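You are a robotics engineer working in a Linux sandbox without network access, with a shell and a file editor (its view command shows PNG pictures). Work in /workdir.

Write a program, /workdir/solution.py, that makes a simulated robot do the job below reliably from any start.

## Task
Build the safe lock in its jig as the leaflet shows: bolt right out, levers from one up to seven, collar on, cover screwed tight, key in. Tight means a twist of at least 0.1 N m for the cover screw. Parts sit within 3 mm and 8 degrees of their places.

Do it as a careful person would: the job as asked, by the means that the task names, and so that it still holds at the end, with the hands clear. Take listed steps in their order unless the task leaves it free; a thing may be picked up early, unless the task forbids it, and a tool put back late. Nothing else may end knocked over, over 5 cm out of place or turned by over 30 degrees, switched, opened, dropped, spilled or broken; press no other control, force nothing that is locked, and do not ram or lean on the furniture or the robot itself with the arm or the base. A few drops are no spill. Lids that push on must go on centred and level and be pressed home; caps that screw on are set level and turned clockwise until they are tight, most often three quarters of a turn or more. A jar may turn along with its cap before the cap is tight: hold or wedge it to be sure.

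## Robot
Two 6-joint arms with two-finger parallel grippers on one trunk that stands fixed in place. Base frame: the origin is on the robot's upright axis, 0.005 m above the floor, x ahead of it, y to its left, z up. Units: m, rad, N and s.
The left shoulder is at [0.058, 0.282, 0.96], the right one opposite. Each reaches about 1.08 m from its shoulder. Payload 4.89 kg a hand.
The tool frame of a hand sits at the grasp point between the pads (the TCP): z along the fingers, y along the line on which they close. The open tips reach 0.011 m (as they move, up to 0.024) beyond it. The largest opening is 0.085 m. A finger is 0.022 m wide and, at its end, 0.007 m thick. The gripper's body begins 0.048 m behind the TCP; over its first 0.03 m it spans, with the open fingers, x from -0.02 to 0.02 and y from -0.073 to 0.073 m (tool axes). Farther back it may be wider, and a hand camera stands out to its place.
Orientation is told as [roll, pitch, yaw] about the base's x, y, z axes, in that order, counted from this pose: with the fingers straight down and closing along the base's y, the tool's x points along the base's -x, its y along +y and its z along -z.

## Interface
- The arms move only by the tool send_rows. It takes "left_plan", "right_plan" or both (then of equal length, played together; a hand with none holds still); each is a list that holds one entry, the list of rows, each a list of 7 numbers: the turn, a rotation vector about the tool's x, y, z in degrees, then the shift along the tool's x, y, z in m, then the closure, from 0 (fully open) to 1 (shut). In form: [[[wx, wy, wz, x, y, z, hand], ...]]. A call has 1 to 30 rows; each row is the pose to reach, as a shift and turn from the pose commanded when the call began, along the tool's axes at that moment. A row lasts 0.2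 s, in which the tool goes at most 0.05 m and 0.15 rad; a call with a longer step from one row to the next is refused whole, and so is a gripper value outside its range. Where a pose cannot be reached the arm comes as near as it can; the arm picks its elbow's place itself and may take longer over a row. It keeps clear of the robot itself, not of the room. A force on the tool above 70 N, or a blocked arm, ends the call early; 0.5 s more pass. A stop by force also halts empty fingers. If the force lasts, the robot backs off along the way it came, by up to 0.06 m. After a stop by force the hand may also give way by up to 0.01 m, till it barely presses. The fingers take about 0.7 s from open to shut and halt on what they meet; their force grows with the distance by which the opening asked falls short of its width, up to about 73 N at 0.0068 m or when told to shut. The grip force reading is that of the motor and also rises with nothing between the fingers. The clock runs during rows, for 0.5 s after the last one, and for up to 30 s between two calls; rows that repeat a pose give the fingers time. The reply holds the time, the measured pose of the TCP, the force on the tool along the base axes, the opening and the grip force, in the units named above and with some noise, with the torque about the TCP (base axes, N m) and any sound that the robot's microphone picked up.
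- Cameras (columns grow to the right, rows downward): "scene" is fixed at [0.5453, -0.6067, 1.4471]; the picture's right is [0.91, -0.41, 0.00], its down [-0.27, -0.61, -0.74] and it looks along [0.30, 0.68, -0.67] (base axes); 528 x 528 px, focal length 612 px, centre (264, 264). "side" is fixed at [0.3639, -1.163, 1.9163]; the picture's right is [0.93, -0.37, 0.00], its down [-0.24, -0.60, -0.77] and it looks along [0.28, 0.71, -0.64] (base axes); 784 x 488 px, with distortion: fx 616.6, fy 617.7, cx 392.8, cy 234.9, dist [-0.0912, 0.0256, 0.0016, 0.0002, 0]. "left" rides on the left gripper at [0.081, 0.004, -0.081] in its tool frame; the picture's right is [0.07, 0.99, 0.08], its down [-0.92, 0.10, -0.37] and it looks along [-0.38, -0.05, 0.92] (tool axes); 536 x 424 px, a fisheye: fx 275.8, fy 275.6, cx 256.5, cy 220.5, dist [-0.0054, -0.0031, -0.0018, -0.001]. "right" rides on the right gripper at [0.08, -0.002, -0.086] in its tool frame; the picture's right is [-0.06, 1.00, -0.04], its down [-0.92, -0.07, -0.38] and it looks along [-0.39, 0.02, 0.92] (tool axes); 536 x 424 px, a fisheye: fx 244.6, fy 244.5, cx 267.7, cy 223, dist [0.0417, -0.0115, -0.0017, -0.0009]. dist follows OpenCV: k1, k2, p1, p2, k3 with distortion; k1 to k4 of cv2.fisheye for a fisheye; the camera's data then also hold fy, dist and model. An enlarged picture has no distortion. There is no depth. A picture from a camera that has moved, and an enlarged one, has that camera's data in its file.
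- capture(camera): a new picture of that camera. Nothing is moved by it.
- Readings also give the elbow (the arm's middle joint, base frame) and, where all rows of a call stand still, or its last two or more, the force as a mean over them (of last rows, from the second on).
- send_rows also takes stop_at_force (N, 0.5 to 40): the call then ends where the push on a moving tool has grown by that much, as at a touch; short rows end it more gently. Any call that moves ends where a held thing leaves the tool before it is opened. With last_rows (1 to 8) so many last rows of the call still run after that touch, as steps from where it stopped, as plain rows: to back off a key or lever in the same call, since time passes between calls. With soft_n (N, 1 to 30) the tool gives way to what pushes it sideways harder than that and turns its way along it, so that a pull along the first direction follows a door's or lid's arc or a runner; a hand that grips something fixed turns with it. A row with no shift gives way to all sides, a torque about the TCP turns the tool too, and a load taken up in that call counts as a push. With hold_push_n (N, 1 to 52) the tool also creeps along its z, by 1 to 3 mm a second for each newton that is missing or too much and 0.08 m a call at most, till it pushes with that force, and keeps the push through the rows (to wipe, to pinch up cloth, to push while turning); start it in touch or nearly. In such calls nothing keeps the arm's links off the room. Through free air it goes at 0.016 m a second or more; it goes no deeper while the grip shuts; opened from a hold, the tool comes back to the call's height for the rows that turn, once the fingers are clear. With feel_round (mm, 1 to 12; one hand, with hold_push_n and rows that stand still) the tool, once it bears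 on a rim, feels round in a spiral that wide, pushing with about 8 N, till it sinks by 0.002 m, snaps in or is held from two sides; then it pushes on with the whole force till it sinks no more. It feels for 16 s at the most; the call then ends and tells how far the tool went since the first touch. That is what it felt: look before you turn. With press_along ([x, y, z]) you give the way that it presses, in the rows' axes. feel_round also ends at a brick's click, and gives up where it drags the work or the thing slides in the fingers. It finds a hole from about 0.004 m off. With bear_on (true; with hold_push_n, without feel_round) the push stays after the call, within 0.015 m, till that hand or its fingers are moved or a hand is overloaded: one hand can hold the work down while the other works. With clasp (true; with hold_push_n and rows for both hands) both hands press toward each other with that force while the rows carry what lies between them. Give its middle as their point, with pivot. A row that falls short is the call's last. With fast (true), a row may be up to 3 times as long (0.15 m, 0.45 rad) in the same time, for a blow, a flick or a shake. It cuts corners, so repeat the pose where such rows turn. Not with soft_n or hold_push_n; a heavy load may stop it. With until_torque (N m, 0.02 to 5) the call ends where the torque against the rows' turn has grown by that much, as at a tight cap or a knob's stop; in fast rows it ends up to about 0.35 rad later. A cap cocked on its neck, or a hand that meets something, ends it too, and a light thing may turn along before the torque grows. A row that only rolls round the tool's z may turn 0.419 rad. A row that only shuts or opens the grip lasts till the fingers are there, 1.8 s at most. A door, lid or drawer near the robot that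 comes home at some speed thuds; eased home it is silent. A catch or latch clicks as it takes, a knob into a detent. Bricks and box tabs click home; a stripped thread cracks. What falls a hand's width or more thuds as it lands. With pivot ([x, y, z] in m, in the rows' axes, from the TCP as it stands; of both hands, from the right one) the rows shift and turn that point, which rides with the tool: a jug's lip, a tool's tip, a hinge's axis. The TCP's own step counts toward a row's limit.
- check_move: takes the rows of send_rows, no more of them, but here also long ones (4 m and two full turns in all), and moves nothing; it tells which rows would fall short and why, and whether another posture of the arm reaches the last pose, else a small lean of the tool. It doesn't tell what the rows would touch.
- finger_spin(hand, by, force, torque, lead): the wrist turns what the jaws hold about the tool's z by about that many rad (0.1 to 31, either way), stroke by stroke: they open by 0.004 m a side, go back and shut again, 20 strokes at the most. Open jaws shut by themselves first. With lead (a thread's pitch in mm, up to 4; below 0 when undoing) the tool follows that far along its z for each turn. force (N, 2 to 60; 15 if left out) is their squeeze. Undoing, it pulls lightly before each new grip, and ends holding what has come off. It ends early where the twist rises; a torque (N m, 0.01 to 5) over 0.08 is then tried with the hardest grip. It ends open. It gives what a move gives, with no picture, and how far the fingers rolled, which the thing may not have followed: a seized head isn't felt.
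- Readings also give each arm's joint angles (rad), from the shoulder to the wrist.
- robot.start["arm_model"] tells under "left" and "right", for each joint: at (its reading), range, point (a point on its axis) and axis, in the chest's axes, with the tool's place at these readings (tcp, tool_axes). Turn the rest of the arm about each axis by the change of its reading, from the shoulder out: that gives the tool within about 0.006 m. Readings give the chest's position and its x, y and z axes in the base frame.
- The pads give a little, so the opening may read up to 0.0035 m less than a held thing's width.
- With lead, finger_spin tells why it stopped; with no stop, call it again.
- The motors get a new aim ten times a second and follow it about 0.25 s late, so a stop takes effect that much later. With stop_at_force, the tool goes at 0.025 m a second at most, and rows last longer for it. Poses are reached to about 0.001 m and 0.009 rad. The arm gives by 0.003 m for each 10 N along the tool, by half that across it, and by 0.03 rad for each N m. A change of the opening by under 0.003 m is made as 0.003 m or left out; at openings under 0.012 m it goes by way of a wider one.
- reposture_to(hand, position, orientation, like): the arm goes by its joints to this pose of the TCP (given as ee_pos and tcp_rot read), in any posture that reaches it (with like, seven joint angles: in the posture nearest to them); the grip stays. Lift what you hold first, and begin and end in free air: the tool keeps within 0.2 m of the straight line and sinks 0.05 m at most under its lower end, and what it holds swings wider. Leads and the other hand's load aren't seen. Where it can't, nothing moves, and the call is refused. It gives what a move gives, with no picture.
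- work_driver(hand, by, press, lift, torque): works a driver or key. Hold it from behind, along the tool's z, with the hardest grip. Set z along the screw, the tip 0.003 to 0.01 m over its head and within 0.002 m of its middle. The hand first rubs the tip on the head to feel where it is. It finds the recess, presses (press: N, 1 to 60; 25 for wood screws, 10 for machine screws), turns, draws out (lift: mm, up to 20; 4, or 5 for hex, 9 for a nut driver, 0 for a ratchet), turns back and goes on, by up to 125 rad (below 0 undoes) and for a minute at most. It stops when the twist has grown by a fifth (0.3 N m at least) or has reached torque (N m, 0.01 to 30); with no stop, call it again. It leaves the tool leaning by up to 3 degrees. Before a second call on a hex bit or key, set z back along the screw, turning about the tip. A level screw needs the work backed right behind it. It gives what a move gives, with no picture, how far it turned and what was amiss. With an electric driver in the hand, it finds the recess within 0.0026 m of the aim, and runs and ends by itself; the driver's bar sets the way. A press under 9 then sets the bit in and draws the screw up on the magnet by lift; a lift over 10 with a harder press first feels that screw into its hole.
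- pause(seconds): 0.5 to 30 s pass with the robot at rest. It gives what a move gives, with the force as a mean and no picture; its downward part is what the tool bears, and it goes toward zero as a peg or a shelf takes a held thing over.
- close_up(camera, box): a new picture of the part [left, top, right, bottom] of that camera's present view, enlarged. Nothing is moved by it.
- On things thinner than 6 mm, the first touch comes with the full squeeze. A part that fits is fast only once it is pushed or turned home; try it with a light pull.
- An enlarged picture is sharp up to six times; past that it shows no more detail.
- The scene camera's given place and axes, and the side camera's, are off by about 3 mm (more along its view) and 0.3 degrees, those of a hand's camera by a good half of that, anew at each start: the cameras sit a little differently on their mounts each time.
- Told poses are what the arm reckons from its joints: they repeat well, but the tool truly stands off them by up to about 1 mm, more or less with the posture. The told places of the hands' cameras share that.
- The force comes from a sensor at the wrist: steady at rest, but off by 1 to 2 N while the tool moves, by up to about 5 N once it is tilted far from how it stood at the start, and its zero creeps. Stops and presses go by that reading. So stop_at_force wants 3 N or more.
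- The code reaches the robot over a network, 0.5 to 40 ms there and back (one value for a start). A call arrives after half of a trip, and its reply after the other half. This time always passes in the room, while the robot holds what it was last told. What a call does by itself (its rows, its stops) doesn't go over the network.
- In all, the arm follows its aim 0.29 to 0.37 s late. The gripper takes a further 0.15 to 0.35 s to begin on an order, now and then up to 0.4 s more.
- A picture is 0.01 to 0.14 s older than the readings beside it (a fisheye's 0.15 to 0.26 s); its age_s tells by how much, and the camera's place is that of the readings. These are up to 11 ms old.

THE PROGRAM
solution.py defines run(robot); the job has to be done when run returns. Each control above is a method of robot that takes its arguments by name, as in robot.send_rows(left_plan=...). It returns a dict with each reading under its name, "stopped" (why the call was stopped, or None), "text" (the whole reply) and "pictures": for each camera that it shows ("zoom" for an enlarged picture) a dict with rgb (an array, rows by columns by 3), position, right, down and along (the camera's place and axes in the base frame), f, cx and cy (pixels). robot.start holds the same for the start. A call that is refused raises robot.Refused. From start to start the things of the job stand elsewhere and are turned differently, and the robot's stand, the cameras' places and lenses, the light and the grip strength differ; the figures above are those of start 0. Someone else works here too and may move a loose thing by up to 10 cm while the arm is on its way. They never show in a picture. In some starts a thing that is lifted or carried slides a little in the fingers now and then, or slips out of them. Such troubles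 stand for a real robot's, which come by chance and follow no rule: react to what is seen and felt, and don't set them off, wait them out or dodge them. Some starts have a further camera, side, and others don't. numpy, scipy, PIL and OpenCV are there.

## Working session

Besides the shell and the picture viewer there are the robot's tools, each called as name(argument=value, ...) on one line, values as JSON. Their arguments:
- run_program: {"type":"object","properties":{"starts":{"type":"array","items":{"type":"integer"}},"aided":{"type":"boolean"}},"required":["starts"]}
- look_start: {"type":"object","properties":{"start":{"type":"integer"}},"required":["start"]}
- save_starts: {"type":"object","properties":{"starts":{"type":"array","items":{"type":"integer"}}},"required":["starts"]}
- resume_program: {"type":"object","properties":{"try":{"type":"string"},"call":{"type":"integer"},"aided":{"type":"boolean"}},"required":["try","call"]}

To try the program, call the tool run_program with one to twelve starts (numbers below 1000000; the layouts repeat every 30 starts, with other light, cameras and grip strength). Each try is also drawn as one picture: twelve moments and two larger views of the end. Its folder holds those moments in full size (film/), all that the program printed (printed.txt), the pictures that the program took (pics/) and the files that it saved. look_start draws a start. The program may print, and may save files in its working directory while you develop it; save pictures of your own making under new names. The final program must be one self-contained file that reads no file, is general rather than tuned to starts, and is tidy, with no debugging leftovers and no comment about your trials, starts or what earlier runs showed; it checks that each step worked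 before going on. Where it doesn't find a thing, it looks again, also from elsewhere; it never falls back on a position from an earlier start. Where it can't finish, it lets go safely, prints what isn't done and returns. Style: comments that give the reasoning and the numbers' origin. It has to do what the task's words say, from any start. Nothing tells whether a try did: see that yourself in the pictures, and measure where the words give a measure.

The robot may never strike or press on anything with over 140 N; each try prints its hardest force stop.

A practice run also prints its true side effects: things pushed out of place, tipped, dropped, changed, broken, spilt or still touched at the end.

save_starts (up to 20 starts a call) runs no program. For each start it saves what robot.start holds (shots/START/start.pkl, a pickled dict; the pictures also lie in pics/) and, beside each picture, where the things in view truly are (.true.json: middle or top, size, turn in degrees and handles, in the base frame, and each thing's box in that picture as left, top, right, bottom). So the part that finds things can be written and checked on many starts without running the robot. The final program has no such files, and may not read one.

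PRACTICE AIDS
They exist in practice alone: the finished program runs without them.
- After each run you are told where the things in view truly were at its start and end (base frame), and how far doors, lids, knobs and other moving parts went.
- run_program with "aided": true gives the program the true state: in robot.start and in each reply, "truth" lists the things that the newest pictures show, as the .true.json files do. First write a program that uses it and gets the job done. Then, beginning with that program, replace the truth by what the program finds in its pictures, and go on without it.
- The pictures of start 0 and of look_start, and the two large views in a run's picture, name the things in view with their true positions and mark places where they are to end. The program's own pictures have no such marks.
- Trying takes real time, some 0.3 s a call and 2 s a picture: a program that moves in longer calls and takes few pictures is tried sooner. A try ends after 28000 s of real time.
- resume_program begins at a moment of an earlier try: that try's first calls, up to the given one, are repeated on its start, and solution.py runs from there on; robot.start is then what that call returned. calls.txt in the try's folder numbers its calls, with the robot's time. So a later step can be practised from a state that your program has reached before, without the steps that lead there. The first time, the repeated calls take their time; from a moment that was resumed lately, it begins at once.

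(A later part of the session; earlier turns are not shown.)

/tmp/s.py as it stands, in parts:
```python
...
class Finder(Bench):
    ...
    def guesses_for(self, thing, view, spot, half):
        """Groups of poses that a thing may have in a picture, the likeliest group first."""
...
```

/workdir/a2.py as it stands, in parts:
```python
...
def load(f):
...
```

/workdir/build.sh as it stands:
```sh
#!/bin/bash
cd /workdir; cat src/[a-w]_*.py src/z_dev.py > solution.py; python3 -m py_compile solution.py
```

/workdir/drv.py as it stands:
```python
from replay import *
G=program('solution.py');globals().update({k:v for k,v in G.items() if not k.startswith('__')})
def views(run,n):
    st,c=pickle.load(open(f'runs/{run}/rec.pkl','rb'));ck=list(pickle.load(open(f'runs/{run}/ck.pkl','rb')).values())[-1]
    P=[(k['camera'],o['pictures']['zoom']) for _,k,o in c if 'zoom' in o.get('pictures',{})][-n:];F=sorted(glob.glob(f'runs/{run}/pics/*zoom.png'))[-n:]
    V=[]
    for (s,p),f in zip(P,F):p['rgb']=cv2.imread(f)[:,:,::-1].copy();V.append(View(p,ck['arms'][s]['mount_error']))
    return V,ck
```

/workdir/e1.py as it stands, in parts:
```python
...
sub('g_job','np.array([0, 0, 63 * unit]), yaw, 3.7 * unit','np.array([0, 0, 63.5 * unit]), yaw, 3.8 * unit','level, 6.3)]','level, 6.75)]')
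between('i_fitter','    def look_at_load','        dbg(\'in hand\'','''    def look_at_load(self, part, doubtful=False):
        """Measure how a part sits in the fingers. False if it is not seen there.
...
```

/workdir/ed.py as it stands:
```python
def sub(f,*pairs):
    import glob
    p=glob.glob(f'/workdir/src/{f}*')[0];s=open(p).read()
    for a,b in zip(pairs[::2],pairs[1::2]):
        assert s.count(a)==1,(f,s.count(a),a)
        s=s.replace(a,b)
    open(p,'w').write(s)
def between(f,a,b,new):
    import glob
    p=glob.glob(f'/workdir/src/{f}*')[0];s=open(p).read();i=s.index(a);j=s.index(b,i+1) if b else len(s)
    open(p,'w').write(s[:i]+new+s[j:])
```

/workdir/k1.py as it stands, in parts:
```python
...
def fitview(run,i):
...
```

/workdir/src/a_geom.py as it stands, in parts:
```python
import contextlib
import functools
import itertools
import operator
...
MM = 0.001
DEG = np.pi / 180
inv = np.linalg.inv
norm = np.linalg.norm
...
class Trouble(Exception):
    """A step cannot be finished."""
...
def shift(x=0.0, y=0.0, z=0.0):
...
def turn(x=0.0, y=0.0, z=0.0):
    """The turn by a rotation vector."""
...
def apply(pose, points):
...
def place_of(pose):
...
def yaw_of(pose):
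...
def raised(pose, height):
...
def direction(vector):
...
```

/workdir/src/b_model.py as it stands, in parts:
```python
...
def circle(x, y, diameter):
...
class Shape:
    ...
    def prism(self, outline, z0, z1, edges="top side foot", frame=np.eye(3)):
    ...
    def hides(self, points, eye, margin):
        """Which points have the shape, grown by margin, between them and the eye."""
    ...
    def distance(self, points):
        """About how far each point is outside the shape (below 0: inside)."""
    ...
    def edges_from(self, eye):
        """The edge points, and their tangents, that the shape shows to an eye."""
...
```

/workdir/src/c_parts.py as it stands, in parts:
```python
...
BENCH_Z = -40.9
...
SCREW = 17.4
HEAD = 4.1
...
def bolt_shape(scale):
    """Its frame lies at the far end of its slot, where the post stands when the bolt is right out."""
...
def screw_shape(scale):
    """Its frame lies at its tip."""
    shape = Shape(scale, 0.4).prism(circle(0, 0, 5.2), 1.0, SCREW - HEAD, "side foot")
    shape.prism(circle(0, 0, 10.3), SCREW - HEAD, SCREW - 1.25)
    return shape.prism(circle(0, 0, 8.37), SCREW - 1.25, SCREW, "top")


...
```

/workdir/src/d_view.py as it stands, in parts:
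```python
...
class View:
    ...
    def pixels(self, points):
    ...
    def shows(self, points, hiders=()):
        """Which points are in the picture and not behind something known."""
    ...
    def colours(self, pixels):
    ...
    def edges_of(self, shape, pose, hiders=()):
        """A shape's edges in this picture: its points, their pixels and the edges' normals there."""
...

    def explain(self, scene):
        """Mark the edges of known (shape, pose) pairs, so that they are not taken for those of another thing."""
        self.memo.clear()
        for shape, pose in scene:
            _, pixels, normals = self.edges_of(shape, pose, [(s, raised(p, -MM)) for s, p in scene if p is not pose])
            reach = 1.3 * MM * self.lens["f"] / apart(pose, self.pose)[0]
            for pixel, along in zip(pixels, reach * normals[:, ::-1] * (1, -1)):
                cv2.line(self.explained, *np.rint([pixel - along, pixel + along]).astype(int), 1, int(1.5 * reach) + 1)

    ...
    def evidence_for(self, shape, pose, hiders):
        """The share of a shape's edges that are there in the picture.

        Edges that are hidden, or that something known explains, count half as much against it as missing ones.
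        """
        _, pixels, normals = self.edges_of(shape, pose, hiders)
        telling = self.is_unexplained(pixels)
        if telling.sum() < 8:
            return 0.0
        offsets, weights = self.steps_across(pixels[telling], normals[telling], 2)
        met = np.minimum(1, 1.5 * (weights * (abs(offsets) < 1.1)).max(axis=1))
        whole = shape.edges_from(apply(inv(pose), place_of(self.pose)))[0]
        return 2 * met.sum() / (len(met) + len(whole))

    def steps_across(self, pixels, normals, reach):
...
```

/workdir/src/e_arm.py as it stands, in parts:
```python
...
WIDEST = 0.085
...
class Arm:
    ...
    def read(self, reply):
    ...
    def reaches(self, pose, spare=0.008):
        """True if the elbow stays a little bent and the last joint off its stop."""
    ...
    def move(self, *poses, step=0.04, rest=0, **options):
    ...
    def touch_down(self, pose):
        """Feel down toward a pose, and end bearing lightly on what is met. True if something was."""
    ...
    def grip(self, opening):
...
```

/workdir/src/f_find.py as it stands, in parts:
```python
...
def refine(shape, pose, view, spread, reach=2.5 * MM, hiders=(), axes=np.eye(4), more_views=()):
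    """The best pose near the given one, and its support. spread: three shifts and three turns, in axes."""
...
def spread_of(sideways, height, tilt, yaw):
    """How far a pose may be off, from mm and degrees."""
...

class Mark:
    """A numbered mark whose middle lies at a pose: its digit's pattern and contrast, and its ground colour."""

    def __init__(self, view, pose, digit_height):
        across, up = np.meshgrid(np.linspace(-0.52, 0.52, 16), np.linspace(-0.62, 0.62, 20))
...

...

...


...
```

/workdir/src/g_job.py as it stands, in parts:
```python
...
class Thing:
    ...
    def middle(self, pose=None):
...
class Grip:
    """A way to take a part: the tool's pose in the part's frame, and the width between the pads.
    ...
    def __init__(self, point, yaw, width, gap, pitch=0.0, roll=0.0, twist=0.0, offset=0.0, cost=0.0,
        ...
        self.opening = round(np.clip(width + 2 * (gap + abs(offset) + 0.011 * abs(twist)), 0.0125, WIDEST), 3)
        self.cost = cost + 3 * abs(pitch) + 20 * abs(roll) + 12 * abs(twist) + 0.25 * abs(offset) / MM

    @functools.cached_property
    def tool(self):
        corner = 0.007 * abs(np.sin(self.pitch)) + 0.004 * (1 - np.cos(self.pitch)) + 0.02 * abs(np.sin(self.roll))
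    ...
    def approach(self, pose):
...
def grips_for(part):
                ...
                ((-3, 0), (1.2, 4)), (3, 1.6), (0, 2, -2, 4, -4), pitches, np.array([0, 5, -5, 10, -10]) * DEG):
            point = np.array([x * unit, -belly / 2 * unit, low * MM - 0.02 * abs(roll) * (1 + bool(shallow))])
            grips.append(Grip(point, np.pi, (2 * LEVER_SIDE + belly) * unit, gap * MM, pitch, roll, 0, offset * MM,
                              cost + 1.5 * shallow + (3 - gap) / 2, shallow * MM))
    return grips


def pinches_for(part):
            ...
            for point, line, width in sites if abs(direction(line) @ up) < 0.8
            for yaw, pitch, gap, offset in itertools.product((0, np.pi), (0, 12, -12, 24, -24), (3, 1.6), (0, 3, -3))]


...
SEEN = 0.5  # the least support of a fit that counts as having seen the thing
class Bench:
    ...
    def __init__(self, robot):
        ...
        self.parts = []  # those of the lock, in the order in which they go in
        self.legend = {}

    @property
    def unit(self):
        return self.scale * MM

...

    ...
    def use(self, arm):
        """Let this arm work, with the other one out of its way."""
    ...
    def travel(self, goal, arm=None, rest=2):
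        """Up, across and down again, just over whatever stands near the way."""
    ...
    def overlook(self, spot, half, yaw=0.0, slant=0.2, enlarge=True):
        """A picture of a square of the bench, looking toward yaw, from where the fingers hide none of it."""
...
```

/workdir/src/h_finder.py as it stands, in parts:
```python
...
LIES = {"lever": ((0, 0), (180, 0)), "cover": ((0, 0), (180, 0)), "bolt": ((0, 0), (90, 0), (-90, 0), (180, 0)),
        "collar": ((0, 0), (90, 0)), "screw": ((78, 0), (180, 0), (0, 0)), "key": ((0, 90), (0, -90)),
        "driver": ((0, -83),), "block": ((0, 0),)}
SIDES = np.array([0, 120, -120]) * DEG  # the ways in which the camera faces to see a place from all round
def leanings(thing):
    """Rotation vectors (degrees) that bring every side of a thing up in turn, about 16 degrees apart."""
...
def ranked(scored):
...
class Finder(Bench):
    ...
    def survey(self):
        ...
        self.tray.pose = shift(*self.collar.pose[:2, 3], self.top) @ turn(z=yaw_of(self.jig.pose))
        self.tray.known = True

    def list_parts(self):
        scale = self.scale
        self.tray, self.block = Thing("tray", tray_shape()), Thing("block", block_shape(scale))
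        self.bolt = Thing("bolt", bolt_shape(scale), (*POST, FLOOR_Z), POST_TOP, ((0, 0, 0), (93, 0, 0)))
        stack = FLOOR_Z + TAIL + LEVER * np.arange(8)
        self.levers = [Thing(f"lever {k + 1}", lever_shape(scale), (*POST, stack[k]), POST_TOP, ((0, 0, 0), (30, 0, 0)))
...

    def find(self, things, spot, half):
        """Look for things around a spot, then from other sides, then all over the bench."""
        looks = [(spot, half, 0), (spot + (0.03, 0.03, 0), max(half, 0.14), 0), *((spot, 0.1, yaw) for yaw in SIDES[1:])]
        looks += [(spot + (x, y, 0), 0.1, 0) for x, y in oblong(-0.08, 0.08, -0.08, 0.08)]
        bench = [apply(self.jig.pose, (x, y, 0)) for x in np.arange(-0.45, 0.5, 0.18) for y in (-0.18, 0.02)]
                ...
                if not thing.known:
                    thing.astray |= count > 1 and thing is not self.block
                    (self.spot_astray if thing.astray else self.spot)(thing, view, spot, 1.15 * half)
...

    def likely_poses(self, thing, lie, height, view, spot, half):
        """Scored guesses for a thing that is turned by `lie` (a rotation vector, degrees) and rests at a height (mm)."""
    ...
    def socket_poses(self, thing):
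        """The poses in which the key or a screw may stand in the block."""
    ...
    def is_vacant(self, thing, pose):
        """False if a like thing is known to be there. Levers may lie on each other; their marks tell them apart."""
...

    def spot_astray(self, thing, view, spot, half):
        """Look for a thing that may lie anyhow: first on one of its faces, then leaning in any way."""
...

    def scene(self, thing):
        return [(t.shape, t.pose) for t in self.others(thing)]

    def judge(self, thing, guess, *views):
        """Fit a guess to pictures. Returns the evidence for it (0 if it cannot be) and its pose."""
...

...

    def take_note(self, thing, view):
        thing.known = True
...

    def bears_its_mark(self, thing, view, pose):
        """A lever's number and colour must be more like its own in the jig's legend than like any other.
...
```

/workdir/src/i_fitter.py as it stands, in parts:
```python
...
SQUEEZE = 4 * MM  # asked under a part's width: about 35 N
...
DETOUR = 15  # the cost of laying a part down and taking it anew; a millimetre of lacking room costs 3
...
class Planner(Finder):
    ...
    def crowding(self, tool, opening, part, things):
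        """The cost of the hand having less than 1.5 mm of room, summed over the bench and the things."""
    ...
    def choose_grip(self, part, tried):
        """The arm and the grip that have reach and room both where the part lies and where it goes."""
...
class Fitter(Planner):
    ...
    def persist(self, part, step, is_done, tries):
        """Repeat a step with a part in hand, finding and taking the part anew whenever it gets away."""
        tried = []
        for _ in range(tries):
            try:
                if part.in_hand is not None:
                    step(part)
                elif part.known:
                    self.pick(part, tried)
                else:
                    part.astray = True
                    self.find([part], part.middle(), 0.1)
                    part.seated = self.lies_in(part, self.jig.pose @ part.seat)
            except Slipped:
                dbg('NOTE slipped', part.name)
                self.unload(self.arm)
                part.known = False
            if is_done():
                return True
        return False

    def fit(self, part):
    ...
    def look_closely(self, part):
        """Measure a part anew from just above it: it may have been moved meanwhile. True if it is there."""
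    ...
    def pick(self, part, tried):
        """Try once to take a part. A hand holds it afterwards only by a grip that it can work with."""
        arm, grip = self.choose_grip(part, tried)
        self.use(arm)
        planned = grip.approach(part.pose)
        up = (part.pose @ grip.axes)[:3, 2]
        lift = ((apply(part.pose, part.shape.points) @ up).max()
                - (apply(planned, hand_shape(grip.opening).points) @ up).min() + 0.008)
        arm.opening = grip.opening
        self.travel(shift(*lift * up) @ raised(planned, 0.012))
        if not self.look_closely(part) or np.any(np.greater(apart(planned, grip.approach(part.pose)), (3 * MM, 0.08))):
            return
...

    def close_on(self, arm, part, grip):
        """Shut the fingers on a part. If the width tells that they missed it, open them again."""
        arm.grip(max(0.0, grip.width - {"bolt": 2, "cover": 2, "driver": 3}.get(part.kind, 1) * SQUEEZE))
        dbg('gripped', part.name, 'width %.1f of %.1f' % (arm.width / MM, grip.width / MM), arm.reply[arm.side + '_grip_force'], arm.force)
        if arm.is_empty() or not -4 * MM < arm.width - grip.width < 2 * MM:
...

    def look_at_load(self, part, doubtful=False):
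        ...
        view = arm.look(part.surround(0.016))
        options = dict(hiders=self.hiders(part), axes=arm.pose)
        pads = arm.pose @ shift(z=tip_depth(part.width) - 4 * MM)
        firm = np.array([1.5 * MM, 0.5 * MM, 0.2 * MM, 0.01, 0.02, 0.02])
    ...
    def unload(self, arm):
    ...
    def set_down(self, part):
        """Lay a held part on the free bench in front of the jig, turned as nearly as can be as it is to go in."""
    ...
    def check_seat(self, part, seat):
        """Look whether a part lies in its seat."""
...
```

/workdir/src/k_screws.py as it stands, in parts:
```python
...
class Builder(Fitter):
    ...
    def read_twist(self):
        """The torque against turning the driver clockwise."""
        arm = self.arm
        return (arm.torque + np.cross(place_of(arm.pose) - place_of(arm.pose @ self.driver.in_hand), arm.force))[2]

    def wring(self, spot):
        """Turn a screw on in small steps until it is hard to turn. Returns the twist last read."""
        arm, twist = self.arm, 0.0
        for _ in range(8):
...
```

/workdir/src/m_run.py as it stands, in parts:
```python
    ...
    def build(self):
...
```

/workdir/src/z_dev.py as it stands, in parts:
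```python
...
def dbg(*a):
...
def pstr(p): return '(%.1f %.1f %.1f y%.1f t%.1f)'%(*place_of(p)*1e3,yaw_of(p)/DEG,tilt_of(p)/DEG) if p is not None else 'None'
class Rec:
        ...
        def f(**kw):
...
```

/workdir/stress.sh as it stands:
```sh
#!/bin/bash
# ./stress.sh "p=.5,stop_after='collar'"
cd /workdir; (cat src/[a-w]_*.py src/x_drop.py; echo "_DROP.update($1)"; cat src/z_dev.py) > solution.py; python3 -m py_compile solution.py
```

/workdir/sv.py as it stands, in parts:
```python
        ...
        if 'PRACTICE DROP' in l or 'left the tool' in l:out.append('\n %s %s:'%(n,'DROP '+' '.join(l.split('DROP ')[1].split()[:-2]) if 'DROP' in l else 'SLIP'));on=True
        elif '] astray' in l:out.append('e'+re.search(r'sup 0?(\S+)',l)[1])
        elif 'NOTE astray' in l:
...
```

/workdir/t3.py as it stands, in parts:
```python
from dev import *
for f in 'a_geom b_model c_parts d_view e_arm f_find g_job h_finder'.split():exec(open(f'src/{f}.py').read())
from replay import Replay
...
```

View /workdir/v/f.png

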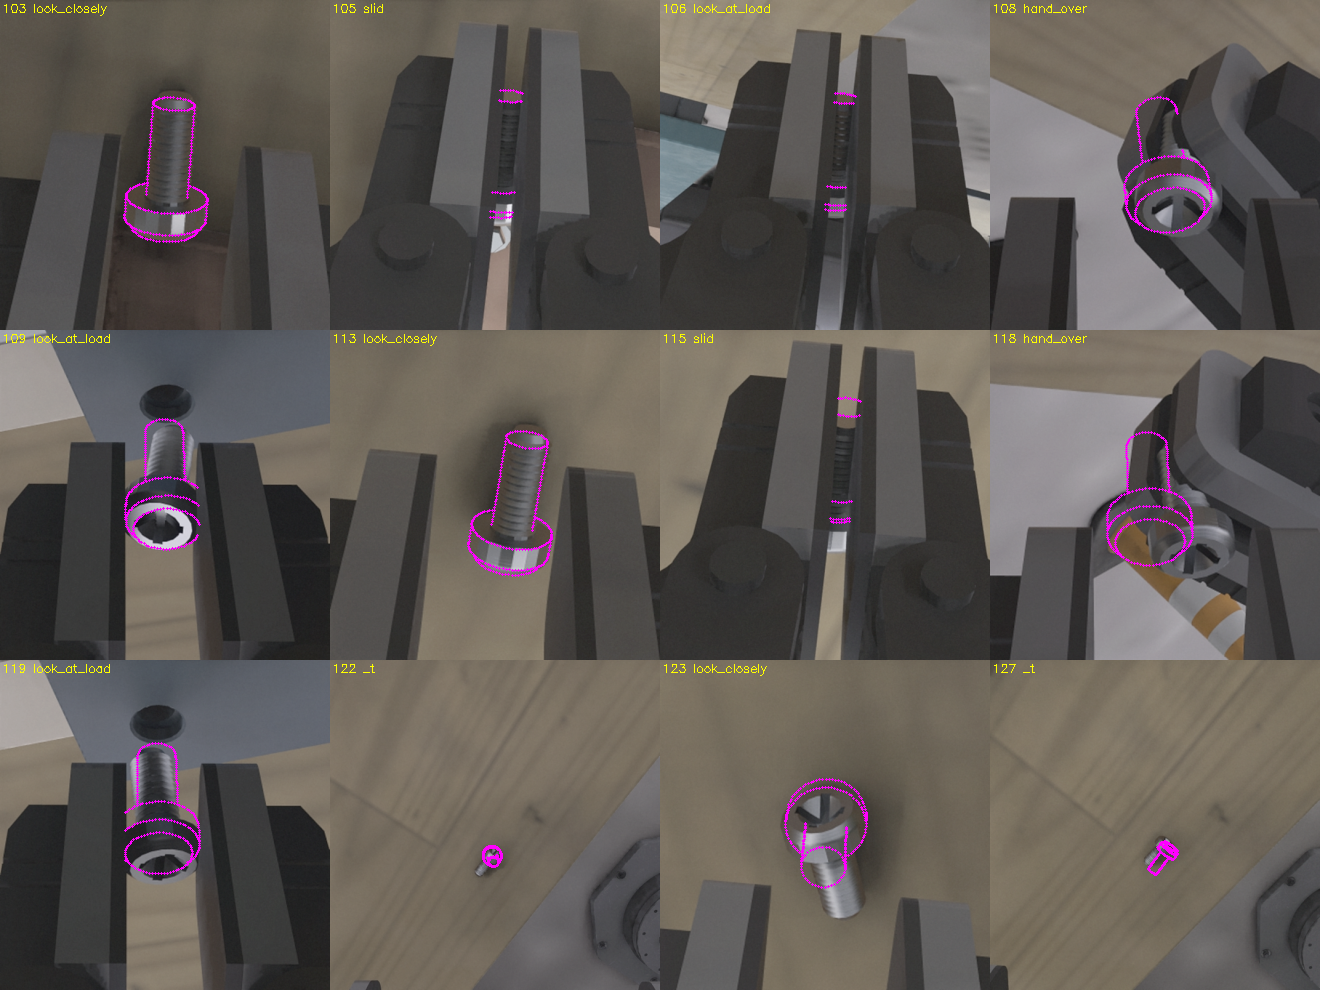

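```bash
cd /workdir && rm -rf old/src_031 && cp -r src old/src_031 && python3 - <<'E'
from ed import *
sub('a_geom','import contextlib\n','import contextlib\nimport copy\n')
sub('b_model','''    @property
    def radius(self):''','''    def loaded_with(self, pile):
        """This shape with a pile of (shape, place) pairs on it. Of these, only the top one shows clear edges."""
        whole = copy.copy(self)
        whole.solids = self.solids + [(normals, offsets + normals @ place)
                                      for shape, place in pile for normals, offsets in shape.solids]
        for top, place in pile[-1:]:
            whole.points, whole.tangents = np.r_[self.points, top.points + place], np.r_[self.tangents, top.tangents]
            whole.faces, whole.sides = np.r_[self.faces, top.faces], np.r_[self.sides, top.sides]
        return whole

    @property
    def radius(self):''')
sub('c_parts','prism(circle(0, 0, 5.2), 1.0, SCREW - HEAD, "side foot")','prism(circle(0, 0, 5.1), 0.6, SCREW - HEAD, "side foot")')
sub('f_find','class Mark:','''class Overview:
    """A stretch of the bench as it looked at first. The same picture, taken again, shows where a lost part is."""

    HALF = 0.2

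    def __init__(self, arm, spot, view):
        self.arm, self.spot, self.first = arm, spot, view
        ticks = np.arange(-1.1 * self.HALF, 1.1 * self.HALF, MM)
        self.grid = spot + np.stack(np.meshgrid(ticks, ticks, 0, indexing="ij"), axis=-1)[:, :, 0]
        self.changed = np.zeros(self.grid.shape[:2], bool)

    def compare(self, view):
        """Mark the millimetre cells whose colour has changed by much more than the pictures' grain."""
        before, now = (cv2.GaussianBlur(v.colours(v.pixels(self.grid)), (0, 0), 1.2) for v in (self.first, view))
        ratio = np.log((np.maximum(now, 0) + 20) / (np.maximum(before, 0) + 20))
        change = norm(ratio - np.median(ratio, axis=(0, 1)), axis=2)
        self.changed = change > max(0.08, 4 * np.median(change))
        self.changed[self.changed] = view.shows(self.grid[self.changed])

    def blots(self, accounted):
        """The areas (mm2) and places of the changes that none of the (shape, pose) pairs accounts for."""
        odd = self.changed.copy()
        for shape, pose in accounted:
            odd[odd] = ~shape.hides(apply(inv(pose), self.grid[odd]), place_of(inv(pose) @ self.first.pose), 4 * MM)
        solid = cv2.morphologyEx(odd.astype(np.uint8), cv2.MORPH_OPEN, np.ones((4, 4)))
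        count, labels = cv2.connectedComponents(cv2.dilate(solid, np.ones((15, 15))))
        return [(solid[labels == k].sum(), self.grid[labels == k].mean(axis=0)) for k in range(1, count)]

    def share_changed(self, points):
        """The share of the points that are seen against changed cells, or None if the picture misses them."""
        eye = place_of(self.first.pose)
        shadows = eye + (points - eye) * ((self.spot - eye)[2] / (points - eye)[:, 2:])
        cells = np.rint((shadows - self.grid[0, 0])[:, :2] / MM).astype(int)
        if cells.min() < 0 or cells.max() >= len(self.grid) or not self.first.shows(points).all():
            return None
        return self.changed[cells[:, 0], cells[:, 1]].mean()


class Mark:''')
sub('g_job','''        self.legend = {}
''','''        self.legend = {}
        self.overviews = []
        self.laid_out = []  # the (shape, pose) pairs of the loose things as they were first seen
        self.pile = None  # the levers that ride on the bolt while it is out of the case again
''',
'''            point = np.array([x * unit, -belly / 2 * unit, low * MM - 0.02 * abs(roll) * (1 + bool(shallow))])
''','''            point = np.array([x * unit, -belly / 2 * unit, low * MM - 0.02 * abs(roll) * (1 + bool(shallow))])
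''',
'''        self.cost = cost + 3 * abs(pitch) + 20 * abs(roll) + 12 * abs(twist) + 0.25 * abs(offset) / MM
''','''        self.cost = cost + 3 * abs(pitch) + 20 * abs(roll) + 12 * abs(twist) + 0.25 * abs(offset) / MM
        if probe and width > 0.02 and not pitch:  # square pads ride up over a thin edge; a corner bites
            self.cost += 2
''',
'(0, 12, -12, 24, -24), (3, 1.6)','(0, 8, -8, 16, -16, 24, -24), (3, 1.6)')
sub('h_finder','''        self.tray.known = True
''','''        self.tray.known = True
        self.laid_out = [(part.shape, part.pose) for part in self.parts]
        for arm, x in ((self.left, -0.32), (self.right, 0), (self.right, 0.32)):
            self.use(arm)
            spot = apply(self.jig.pose, (x, -0.06, BENCH_Z * self.unit))
            self.overviews.append(Overview(arm, spot, self.overlook(spot, Overview.HALF)))
''',
'''    def find(self, things, spot, half):
        """Look for things around a spot, then from other sides, then all over the bench."""
        looks = [(spot, half, 0), (spot + (0.03, 0.03, 0), max(half, 0.14), 0), *((spot, 0.1, yaw) for yaw in SIDES[1:])]
''','''    def find_lost(self, part):
        """Look for a part where the bench has changed for no known reason, and where the part was last."""
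        accounted = self.laid_out + [(t.shape, t.pose) for t in self.others(part) if t.home is not None]
        accounted += [(t.shape, t.home) for t in self.things if t.home is not None]
        blots = []
        for overview in sorted(self.overviews, key=lambda overview: overview.arm is not self.arm):
            self.use(overview.arm)
            overview.compare(self.overlook(overview.spot, Overview.HALF))
            blots += overview.blots(accounted)
        dbg('NOTE blots', [(int(a), np.round(apply(inv(self.jig.pose), p)[:2] / MM)) for a, p in ranked(blots)[:6]])
        spot, *others = [place for _, place in ranked(blots)[:3]] + [part.middle()]
        part.astray = True
        self.find([part], spot, part.shape.radius + 0.05, others[::-1])

    def find(self, things, spot, half, other_spots=()):
        """Look for things around a spot, then from other sides, then all over the bench."""
        looks = [(spot, half, 0), *((place, 0.1, 0) for place in other_spots), (spot + (0.03, 0.03, 0), max(half, 0.14), 0)]
        looks += [(spot, 0.1, yaw) for yaw in SIDES[1:]]
''','''thing.astray |= count > 1 and thing is not self.block''','''thing.astray |= count > 1 and thing is not self.block''')
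between('h_finder','    def judge(','    def take_note','''    def room_around(self, thing, pose):
        """How far a thing would be from touching anything known (below 0: how deep in it)."""
        points = apply(pose, thing.shape.points[::3])
        return min(points[:, 2].min() - self.top,
                   *(shape.distance(apply(inv(place), points)).min() for shape, place in self.scene(thing)))

    def credit(self, thing, pose):
        """1, or down to 0.7 for a pose at which the bench still looks as it did before the thing got away."""
        if thing.home is None or norm(thing.middle(pose) - thing.middle(thing.home)) < thing.shape.radius:
            return 1.0
        shares = [overview.share_changed(apply(pose, thing.shape.points[::3])) for overview in self.overviews]
        return min(1.0, 0.7 + max((share for share in shares if share is not None), default=1))

    def judge(self, thing, guess, *views):
        """Fit a guess to pictures. Returns the evidence for it (0 if it cannot be) and its pose."""
        hiders, pose = self.hiders(thing, guess), guess
        for reach in (4 * MM, 2 * MM):
            pose, _ = refine(thing.shape, pose, views[0], spread_of(3, 6, 12, 5), reach, hiders, more_views=views[1:])
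        # One picture tells the height only to some millimetres.
        if (self.room_around(thing, pose) < -(3 if views[1:] else 6) * MM or not self.is_vacant(thing, pose)
                or not any(self.bears_its_mark(thing, view, pose) for view in views)):
            return 0.0, pose
        evidence = sorted(view.evidence_for(thing.shape, pose, hiders) for view in views)
        return np.mean(evidence[-2:]) * self.credit(thing, pose), pose  # it may be hidden from one side

    def follow_up(self, thing, view, fits):
        """Look at the best fits of one picture from other sides: that tells their height, and whether they are real."""
        leads = [pose for evidence, pose in fits if evidence > 0.85 * SEEN]
        dbg('leads', ['%.2f' % f[0] for f in fits[:5]])
        sides = [yaw for yaw in SIDES if turn(z=yaw)[:3, 0] @ view.pose[:3, 1] < 0.5]
        half = thing.shape.radius + 0.03
        for _ in range(2):
            if not leads:
                break
            place = thing.middle(leads[0])
            sight = direction(place - place_of(view.pose))
            near = [pose for pose in leads if norm(np.cross(thing.middle(pose) - place, sight)) < 0.03]
            leads = [pose for pose in leads if not any(pose is other for other in near)]
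            views = [self.overlook(place, half, yaw, slant=0.3) for yaw in sides]
            for other in views:
                other.explain(self.scene(thing))
            guesses = [shift(*depth * MM * sight) @ lead for lead in near[:6] for depth in (0, 7, -7, 14, -14)]
            guesses += [pose for other in views for pose in self.guesses_for(thing, False, other, place, 0.025)[:8]]
            evidence, pose = ranked(self.judge(thing, guess, *views, view) for guess in guesses)[0]
            dbg('astray', thing.name, len(leads), len(near), 'sup %.2f' % evidence, pstr(pose), 'credit %.2f room %.1f' % (self.credit(thing, pose), self.room_around(thing, pose) / MM))
            if evidence > 1.1 * SEEN:  # chance matches in clutter reach almost SEEN
                thing.pose = pose
                self.take_note(thing, views[0])
                return True
        return False

''')
between('h_finder','    def spot_astray(','    def scene(','''    def guesses_for(self, thing, leaning, view, spot, half):
        """Poses for a thing that lies on one of its faces, or that leans, at any height: the likeliest first."""
        lies, heights = (leanings(thing), (4, 17, 30)) if leaning else (LIES[thing.kind], (0, 10, 20, 30, 42))
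        return [pose for _, pose in ranked(guess for lie in lies for height in heights
                                           for guess in self.likely_poses(thing, lie, height, view, spot, half))]

    def spot_astray(self, thing, view, spot, half):
        """Look for a thing that may lie anyhow: first on one of its faces, then leaning in any way."""
        view.explain(self.scene(thing))
        guesses = [*self.socket_poses(thing), raised(self.jig.pose @ thing.seat, thing.proud)]
        for leaning in (False, True):
            guesses += self.guesses_for(thing, leaning, view, spot, half)[:40]
            if self.follow_up(thing, view, ranked(self.judge(thing, guess, view) for guess in guesses)):
                return
            guesses = []

''')
sub('i_fitter','''                    part.astray = True
                    self.find([part], part.middle(), 0.1)
''','''                    self.find_lost(part)
''',
'''        arm.grip(max(0.0, grip.width - {"bolt": 2, "cover": 2, "driver": 3}.get(part.kind, 1) * SQUEEZE))
''','''        # A thin edge at the very tips of the pads springs out of a hard grip.
        firmness = {"bolt": 2, "cover": 2, "driver": 3, "lever": 0.65 if grip.probe else 1}.get(part.kind, 1)
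        arm.grip(max(0.0, grip.width - firmness * SQUEEZE))
''',
'''        options = dict(hiders=self.hiders(part), axes=arm.pose)
''','''        if part.round and len(view.edges_of(part.shape, part.pose)[0]) < 0.1 * len(part.shape.points):
            return True  # the pads hide it: it sits as it was gripped
        options = dict(hiders=self.hiders(part), axes=arm.pose)
''',
'''        arm, grip = self.choose_grip(part, tried)
        self.use(arm)
        planned = grip.approach(part.pose)
''','''        arm, grip = self.choose_grip(part, tried)
        self.use(arm)
        planned = grip.approach(part.pose)
        if part.astray and part.kind in ("lever", "collar"):
            if self.crowding(planned, grip.opening, part, self.others(part)) + 2 * len(tried) > DETOUR:
                tried.clear()
                self.make_room(part, planned, grip.opening)
                return
''',
'''    def close_on(self, arm, part, grip):''','''    def make_room(self, part, tool, opening):
        """Draw a flat part away from what crowds the fingers. In the case, all that is under it may have to come out."""
        others, room = self.others(part), min(0, self.room_around(part, part.pose)) - MM
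        ways = [shift(*step) for length in (0.012, 0.022, 0.032) for step in circle(0, 0, 2 * length)[::2]
                if all(self.room_around(part, shift(*share * step) @ part.pose) > room for share in (0.3, 0.6, 1))]
        way = min(ways, key=lambda way: self.crowding(way @ tool, min(opening + 0.01, WIDEST), part, others)
                  + self.crowding(way @ tool, opening, part, others), default=shift())
        in_case = np.all(abs(apply(inv(self.jig.pose), part.middle())[:2]) < (60 * self.unit, 40 * self.unit))
        dbg('NOTE make room', in_case, place_of(way) / MM, self.crowding(tool, opening, part, others), self.crowding(way @ tool, opening, part, others))
        if in_case and self.bolt.seated and self.crowding(way @ tool, opening, part, others) > DETOUR / 2:
            self.take_pile_out()
        else:
            self.drag(part, way)
        part.known = False

    def drag(self, part, way):
        """Slide a flat part along with the shut fingertips on its face: rubber holds it better than what it lies on."""
        arm, face = self.arm, part.middle() + (0, 0, 2 * MM)
        presses = [Grip(face + aside, yaw, 0.0, 0.0, pitch * DEG, cost=norm(aside) / MM / 3)
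                   for aside in [np.zeros(3), *np.c_[circle(0, 0, 0.012)[::4], np.zeros(8)]]
                   for yaw in yaw_of(self.jig.pose) + np.arange(0, 360, 45) * DEG for pitch in (0, 15, -15, 30, -30)]
        options = [(press.cost + self.crowding(press.tool, 0, part, self.others(part)), press.tool) for press in presses
                   if arm.reaches(raised(press.tool, 0.05)) and arm.reaches(way @ press.tool) and arm.reaches(press.tool)]
        if not options:
            raise Trouble(f"the {part.name} is out of reach")
        tool = min(options, key=first_of)[1]
        arm.opening = 0.0
        self.travel(raised(tool, 0.035), rest=0)
        arm.touch_down(raised(tool, -0.015))
        dbg('NOTE drag', min(options, key=first_of)[0], (arm.pose - tool)[2, 3] / MM)
        if arm.pose[2, 3] < tool[2, 3] + 0.008:
            arm.move(way @ arm.aim, step=2 * MM, hold_push_n=4.0, stop_at_force=15.0)
        part.pose = way @ part.pose
        arm.move(raised(arm.aim, 0.04), step=0.008)

    def take_pile_out(self):
        """Lift the bolt out by its head, like a tray with the levers on it, and lay it on the bench."""
        bolt = self.bolt
        self.pile = [lever for lever in self.levers if lever.seated]
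        bolt.shape = bolt.shape.loaded_with([(lever.shape, place_of(lever.seat - bolt.seat)) for lever in self.pile])
        for lever in self.pile:
            lever.known = lever.seated = False
        bolt.astray = False
        self.pick(bolt, [])
        if bolt.in_hand is None:
            raise Trouble("the bolt would not come out again")
        self.set_down(bolt)
        self.look_closely(bolt)

    def put_pile_back(self):
        """If the top lever is in its place again, so are those under it."""
        self.fit(self.bolt)
        pile, self.pile, self.bolt.shape = self.pile, None, bolt_shape(self.scale)
        for lever in reversed(pile):
            lever.pose = self.jig.pose @ lever.seat
            if any(other.seated for other in pile):
                lever.known = lever.seated = True
            else:
                self.check_seat(lever, lever.pose)

    def close_on(self, arm, part, grip):''',
'''        arm = self.arm
        for count, aside in enumerate(''','''        arm = self.arm
        if self.pile is not None and part is not self.bolt:
            self.set_down(part)
            self.put_pile_back()
            return
        for count, aside in enumerate(''',
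'''            else:
                self.check_seat(lever, lever.pose)
''','''            else:
                self.check_seat(lever, lever.pose)
        for lever in pile:
            self.fit(lever)
''',
'''        for _ in range(tries):
            try:
''','''        for _ in range(tries):
            if is_done():
                break
            try:
''','''            if is_done():
                return True
        return False
''','''        return is_done()
''')
E
grep -n "Slipped" src/[a-m]_*.py; python3 - <<'E'
import os;os.system('cd /workdir; ./build.sh')
from k1 import *
for i in(104,106,109,114,119):
    v,pose,a=fitview('029_start4',i);sh=screw_shape(1.0);print(i,len(v.edges_of(sh,pose)[0]),len(sh.edges_from(apply(inv(pose),place_of(v.pose)))[0]),len(sh.points))
E
```

```text
src/a_geom.py:23:class Slipped(Exception):
src/e_arm.py:99:                raise Slipped
src/i_fitter.py:170:            except Slipped:
src/m_run.py:18:            with contextlib.suppress(Trouble, Slipped, self.robot.Refused):
104 45 254 1516
106 46 260 1516
109 211 250 1516
114 44 252 1516
119 221 252 1516
```

```bash
cd /workdir && python3 - <<'E'
from ed import *
sub('i_fitter','''        if part.round and len(view.edges_of(part.shape, part.pose)[0]) < 0.1 * len(part.shape.points):
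''','''        if len(view.edges_of(part.shape, part.pose)[0]) < 0.3 * view.count_edges(part.shape, part.pose):
''','''                self.unload(self.arm)
                part.known = False
''','''                self.arm.load.known = False
                self.unload(self.arm)
''','''        self.pick(bolt, [])
        if bolt.in_hand is None:
            raise Trouble("the bolt would not come out again")
        self.set_down(bolt)
''','''        if not self.persist(bolt, self.set_down, lambda: not bolt.seated and bolt.in_hand is None, 6):
            raise Trouble("the bolt would not come out again")
''')
sub('d_view','''        whole = shape.edges_from(apply(inv(pose), place_of(self.pose)))[0]
        return 2 * met.sum() / (len(met) + len(whole))
''','''        return 2 * met.sum() / (len(met) + self.count_edges(shape, pose))
''','''    def explain(self''','''    def count_edges(self, shape, pose):
        """How many edge points a shape would show if nothing else hid it."""
        return len(shape.edges_from(place_of(inv(pose) @ self.pose))[0])

    def explain(self''')
s=open('sv.py').read()
s=s.replace("        elif '] astray' in l:","        elif 'NOTE blots' in l:out.append('b'+','.join(re.findall(r'\\((\\d+), ',l)))\n        elif '] astray' in l:")
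open('sv.py','w').write(s)
E
./stress.sh "p=0,kinds=dict(lever=.5),over_case=1,stop_after='lever 7',budget=1800"
```

```text
(no output)
```

run_program(starts=[31,32,33,35,38,44], aided=true)

```text
start 31: the program ran to its end; ended at 556 s after 278 calls; force stops 0; side effects: none; picture: runs/032_start31/film.png
truly, at the start (base frame, m): red marked lever middle [0.861, 0.138, 0.754], turned -95.0 degrees; white marked lever middle [0.804, 0.142, 0.754], turned -97.0 degrees; green marked lever middle [0.874, 0.225, 0.754], turned -96.0 degrees; yellow marked lever middle [0.761, 0.238, 0.754], turned -99.0 degrees; blue marked lever middle [0.924, 0.201, 0.753], turned -99.0 degrees; orange marked lever middle [0.813, 0.231, 0.754], turned -97.0 degrees; black marked lever middle [0.758, 0.141, 0.754], turned -85.0 degrees; lever collar middle [0.921, 0.137, 0.755], turned -95.0 degrees; lock bolt middle [0.641, -0.224, 0.746], turned -103.0 degrees; lock cover middle [0.752, -0.252, 0.742], turned 79.0 degrees; safe key middle [0.916, -0.231, 0.784], turned -95.0 degrees; cover screw middle [0.907, -0.274, 0.762], turned -95.0 degrees; cover screw middle [0.904, -0.317, 0.762], turned -95.0 degrees; stubby screwdriver middle [0.829, -0.375, 0.751], turned 25.0 degrees
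truly, at the end (base frame, m): red marked lever middle [0.858, -0.044, 0.754], turned -94.0 degrees; white marked lever middle [0.857, -0.045, 0.756], turned -94.0 degrees; green marked lever middle [0.859, -0.044, 0.759], turned -94.0 degrees; yellow marked lever middle [0.857, -0.044, 0.761], turned -94.0 degrees; blue marked lever middle [0.858, -0.044, 0.763], turned -95.0 degrees; orange marked lever middle [0.856, -0.044, 0.766], turned -95.0 degrees; black marked lever middle [0.859, -0.044, 0.768], turned -92.0 degrees; lever collar middle [0.921, 0.137, 0.755], turned -95.0 degrees; lock bolt middle [0.857, -0.07, 0.762], turned -94.0 degrees; lock cover middle [0.752, -0.252, 0.742], turned 79.0 degrees; safe key middle [0.916, -0.231, 0.784], turned -95.0 degrees; cover screw middle [0.907, -0.274, 0.762], turned -95.0 degrees; cover screw middle [0.904, -0.317, 0.762], turned -95.0 degrees; leaflet middle [1.092, -0.091, 0.866], turned -93.0 degrees; stubby screwdriver middle [0.829, -0.375, 0.751], turned 25.0 degrees
RuntimeError('practice stop')

start 32: the program ran to its end; ended at 1252 s after 477 calls; force stops 0; side effects: none; picture: runs/032_start32/film.png
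truly, at the start (base frame, m): red marked lever middle [0.774, 0.35, 0.751], turned -98.0 degrees; white marked lever middle [0.819, 0.433, 0.751], turned -85.0 degrees; green marked lever middle [0.765, 0.424, 0.751], turned -91.0 degrees; yellow marked lever middle [0.715, 0.416, 0.751], turned -80.0 degrees; blue marked lever middle [0.878, 0.438, 0.751], turned -86.0 degrees; orange marked lever middle [0.823, 0.334, 0.751], turned -82.0 degrees; black marked lever middle [0.718, 0.324, 0.751], turned -85.0 degrees; lever collar middle [0.886, 0.338, 0.752], turned -85.0 degrees; lock bolt middle [0.725, -0.045, 0.744], turned -68.0 degrees; lock cover middle [0.847, -0.086, 0.739], turned 96.0 degrees; safe key middle [0.941, -0.026, 0.782], turned -85.0 degrees; cover screw middle [0.941, -0.069, 0.76], turned -85.0 degrees; cover screw middle [0.944, -0.112, 0.76], turned -85.0 degrees; stubby screwdriver middle [0.831, -0.254, 0.748], turned -9.0 degrees
truly, at the end (base frame, m): red marked lever middle [0.855, 0.149, 0.752], turned -83.0 degrees; white marked lever middle [0.854, 0.149, 0.754], turned -83.0 degrees; green marked lever middle [0.824, 0.141, 0.749], turned -85.0 degrees; yellow marked lever middle [0.715, 0.416, 0.751], turned -80.0 degrees; blue marked lever middle [0.878, 0.438, 0.751], turned -86.0 degrees; orange marked lever middle [0.823, 0.334, 0.751], turned -82.0 degrees; black marked lever middle [0.718, 0.324, 0.751], turned -85.0 degrees; lever collar middle [0.886, 0.338, 0.752], turned -85.0 degrees; lock bolt middle [0.858, 0.124, 0.759], turned -85.0 degrees; lock cover middle [0.847, -0.086, 0.739], turned 96.0 degrees; safe key middle [0.941, -0.026, 0.782], turned -85.0 degrees; cover screw middle [0.941, -0.069,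 0.76], turned -85.0 degrees; cover screw middle [0.944, -0.112, 0.76], turned -85.0 degrees; stubby screwdriver middle [0.831, -0.254, 0.748], turned -9.0 degrees
Stopped: the lever 3 would not go in its place.
Not done: bolt is not in place; lever 1 is not in place; lever 2 is not in place; lever 3 is not in place; lever 4 is not in place; lever 5 is not in place; lever 6 is not in place; lever 7 is not in place; collar is not in place; cover is not in place; screw 1 is not in place; screw 2 is not in place; key is not in place; screw 1 is not tight; screw 2 is not tight.

start 33: the program ran to its end; ended at 854 s after 346 calls; force stops 0; side effects: none; picture: runs/032_start33/film.png
truly, at the start (base frame, m): red marked lever middle [0.797, 0.21, 0.76], turned -88.0 degrees; white marked lever middle [0.736, 0.31, 0.76], turned 83.0 degrees; green marked lever middle [0.852, 0.216, 0.76], turned -91.0 degrees; yellow marked lever middle [0.795, 0.316, 0.76], turned 93.0 degrees; blue marked lever middle [0.909, 0.288, 0.76], turned -90.0 degrees; orange marked lever middle [0.855, 0.291, 0.76], turned -91.0 degrees; black marked lever middle [0.739, 0.208, 0.76], turned -86.0 degrees; lever collar middle [0.911, 0.213, 0.761], turned -88.0 degrees; lock bolt middle [0.664, -0.215, 0.753], turned -82.0 degrees; lock cover middle [0.757, -0.185, 0.749], turned -67.0 degrees; safe key middle [0.945, -0.151, 0.792], turned -88.0 degrees; cover screw middle [0.943, -0.196, 0.77], turned -88.0 degrees; cover screw middle [0.944, -0.241, 0.77], turned -88.0 degrees; stubby screwdriver middle [0.783, -0.359, 0.758], turned -63.0 degrees
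truly, at the end (base frame, m): red marked lever middle [0.843, 0.022, 0.76], turned -100.0 degrees; white marked lever middle [0.736, 0.31, 0.76], turned 83.0 degrees; green marked lever middle [0.852, 0.216, 0.76], turned -91.0 degrees; yellow marked lever middle [0.795, 0.316, 0.76], turned 93.0 degrees; blue marked lever middle [0.909, 0.288, 0.76], turned -90.0 degrees; orange marked lever middle [0.855, 0.291, 0.76], turned -91.0 degrees; black marked lever middle [0.739, 0.208, 0.76], turned -86.0 degrees; lever collar middle [0.911, 0.213, 0.761], turned -88.0 degrees; lock bolt middle [0.87, 0.002, 0.769], turned -89.0 degrees; lock cover middle [0.757, -0.185, 0.749], turned -67.0 degrees; safe key middle [0.945, -0.151, 0.792], turned -88.0 degrees; cover screw middle [0.943, -0.196, 0.77], turned -88.0 degrees; cover screw middle [0.944, -0.241, 0.77], turned -88.0 degrees; stubby screwdriver middle [0.783, -0.359, 0.758], turned -63.0 degrees
Stopped: the lever 1 would not go in its place.
Not done: bolt is not in place; lever 1 is not in place; lever 2 is not in place; lever 3 is not in place; lever 4 is not in place; lever 5 is not in place; lever 6 is not in place; lever 7 is not in place; collar is not in place; cover is not in place; screw 1 is not in place; screw 2 is not in place; key is not in place; screw 1 is not tight; screw 2 is not tight.

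start 35: the program ran to its end; ended at 713 s after 318 calls; force stops 2, the hardest at 89 N; side effects: none; picture: runs/032_start35/film.png
truly, at the start (base frame, m): red marked lever middle [0.869, 0.086, 0.754], turned -74.0 degrees; white marked lever middle [0.924, 0.174, 0.754], turned -100.0 degrees; green marked lever middle [0.917, 0.095, 0.754], turned -86.0 degrees; yellow marked lever middle [0.817, 0.196, 0.754], turned -95.0 degrees; blue marked lever middle [0.817, 0.113, 0.754], turned -102.0 degrees; orange marked lever middle [0.872, 0.191, 0.754], turned -95.0 degrees; black marked lever middle [0.978, 0.161, 0.754], turned -107.0 degrees; lever collar middle [0.977, 0.08, 0.754], turned -95.0 degrees; lock bolt middle [0.718, -0.306, 0.746], turned -133.0 degrees; lock cover middle [0.865, -0.319, 0.742], turned 74.0 degrees; safe key middle [0.967, -0.288, 0.783], turned -95.0 degrees; cover screw middle [0.959, -0.33, 0.762], turned -95.0 degrees; cover screw middle [0.955, -0.372, 0.762], turned -95.0 degrees
truly, at the end (base frame, m): red marked lever middle [0.887, -0.094, 0.751], turned -107.0 degrees; white marked lever middle [0.924, 0.174, 0.754], turned -100.0 degrees; green marked lever middle [0.917, 0.095, 0.754], turned -86.0 degrees; yellow marked lever middle [0.817, 0.196, 0.754], turned -95.0 degrees; blue marked lever middle [0.817, 0.113, 0.754], turned -102.0 degrees; orange marked lever middle [0.872, 0.191, 0.754], turned -95.0 degrees; black marked lever middle [0.978, 0.161, 0.754], turned -107.0 degrees; lever collar middle [0.977, 0.08, 0.754], turned -95.0 degrees; lock bolt middle [0.706, -0.095, 0.746], turned -100.0 degrees; lock cover middle [0.865, -0.319, 0.742], turned 74.0 degrees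; safe key middle [0.967, -0.288, 0.783], turned -95.0 degrees; cover screw middle [0.959, -0.33, 0.762], turned -95.0 degrees; cover screw middle [0.955, -0.372, 0.762], turned -95.0 degrees; leaflet middle [1.179, -0.202, 0.859], turned -100.0 degrees; stubby screwdriver middle [0.913, -0.512, 0.75], turned -79.0 degrees
Stopped: the arm met something on its way.
Not done: bolt is not in place; lever 1 is not in place; lever 2 is not in place; lever 3 is not in place; lever 4 is not in place; lever 5 is not in place; lever 6 is not in place; lever 7 is not in place; collar is not in place; cover is not in place; screw 1 is not in place; screw 2 is not in place; key is not in place; screw 1 is not tight; screw 2 is not tight.

start 38: the program ran to its end; ended at 1431 s after 389 calls; force stops 0; side effects: none; picture: runs/032_start38/film.png
truly, at the start (base frame, m): red marked lever middle [0.763, 0.144, 0.754], turned 77.0 degrees; white marked lever middle [0.879, 0.216, 0.754], turned -107.0 degrees; green marked lever middle [0.932, 0.21, 0.754], turned -100.0 degrees; yellow marked lever middle [0.768, 0.215, 0.754], turned -100.0 degrees; blue marked lever middle [0.81, 0.135, 0.754], turned -90.0 degrees; orange marked lever middle [0.878, 0.141, 0.754], turned 80.0 degrees; black marked lever middle [0.818, 0.214, 0.754], turned -104.0 degrees; lever collar middle [0.927, 0.116, 0.755], turned -96.0 degrees; lock bolt middle [0.624, -0.331, 0.747], turned 71.0 degrees; lock cover middle [0.74, -0.295, 0.743], turned 1.0 degrees; safe key middle [0.914, -0.251, 0.785], turned -96.0 degrees; cover screw middle [0.904, -0.294, 0.764], turned -96.0 degrees; cover screw middle [0.9, -0.338, 0.764], turned -96.0 degrees
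truly, at the end (base frame, m): red marked lever middle [0.859, -0.063, 0.755], turned -96.0 degrees; white marked lever middle [0.858, -0.063, 0.757], turned -96.0 degrees; green marked lever middle [0.861, -0.063, 0.76], turned -96.0 degrees; yellow marked lever middle [0.768, 0.215, 0.754], turned -100.0 degrees; blue marked lever middle [0.81, 0.135, 0.754], turned -90.0 degrees; orange marked lever middle [0.878, 0.141, 0.754], turned 80.0 degrees; black marked lever middle [0.818, 0.214, 0.754], turned -104.0 degrees; lever collar middle [0.927, 0.116, 0.755], turned -96.0 degrees; lock bolt middle [0.858, -0.09, 0.763], turned -96.0 degrees; lock cover middle [0.74, -0.295, 0.743], turned 1.0 degrees; safe key middle [0.914, -0.251, 0.785], turned -96.0 degrees; cover screw middle [0.904, -0.294, 0.764], turned -96.0 degrees; cover screw middle [0.9, -0.338, 0.764], turned -96.0 degrees; stubby screwdriver middle [0.893, -0.447, 0.751], turned -36.0 degrees
RuntimeError('practice budget')

start 44: the program ran to its end; ended at 1185 s after 409 calls; force stops 0; side effects: none; picture: runs/032_start44/film.png
truly, at the start (base frame, m): red marked lever middle [0.905, 0.23, 0.757], turned 84.0 degrees; white marked lever middle [0.853, 0.24, 0.757], turned -91.0 degrees; green marked lever middle [0.728, 0.158, 0.757], turned -91.0 degrees; yellow marked lever middle [0.739, 0.264, 0.757], turned -97.0 degrees; blue marked lever middle [0.84, 0.14, 0.757], turned -99.0 degrees; orange marked lever middle [0.794, 0.258, 0.757], turned -97.0 degrees; black marked lever middle [0.782, 0.185, 0.757], turned 92.0 degrees; lever collar middle [0.896, 0.145, 0.758], turned -97.0 degrees; lock bolt middle [0.676, -0.282, 0.749], turned 153.0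 degrees; lock cover middle [0.67, -0.133, 0.745], turned 98.0 degrees; safe key middle [0.878, -0.223, 0.786], turned -97.0 degrees; cover screw middle [0.869, -0.265, 0.765], turned -97.0 degrees; cover screw middle [0.865, -0.307, 0.765], turned -97.0 degrees; stubby screwdriver middle [0.837, -0.407, 0.753], turned 45.0 degrees
truly, at the end (base frame, m): red marked lever middle [0.811, -0.02, 0.756], turned -97.0 degrees; white marked lever middle [0.853, 0.24, 0.757], turned -91.0 degrees; green marked lever middle [0.728, 0.158, 0.757], turned -91.0 degrees; yellow marked lever middle [0.739, 0.264, 0.757], turned -97.0 degrees; blue marked lever middle [0.84, 0.14, 0.757], turned -99.0 degrees; orange marked lever middle [0.794, 0.258, 0.757], turned -97.0 degrees; black marked lever middle [0.782, 0.185, 0.757], turned 92.0 degrees; lever collar middle [0.896, 0.145, 0.758], turned -97.0 degrees; lock bolt middle [0.826, -0.056, 0.764], turned -97.0 degrees; lock cover middle [0.67, -0.133, 0.745], turned 98.0 degrees; safe key middle [0.878, -0.223, 0.786], turned -97.0 degrees; cover screw middle [0.869, -0.265, 0.765], turned -97.0 degrees; cover screw middle [0.865, -0.307, 0.765], turned -97.0 degrees; stubby screwdriver middle [0.837, -0.407, 0.753], turned 45.0 degrees
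Stopped: the lever 1 would not go in its place.
Not done: lever 1 is not in place; lever 2 is not in place; lever 3 is not in place; lever 4 is not in place; lever 5 is not in place; lever 6 is not in place; lever 7 is not in place; collar is not in place; cover is not in place; screw 1 is not in place; screw 2 is not in place; key is not in place; screw 1 is not tight; screw 2 is not tight.
```

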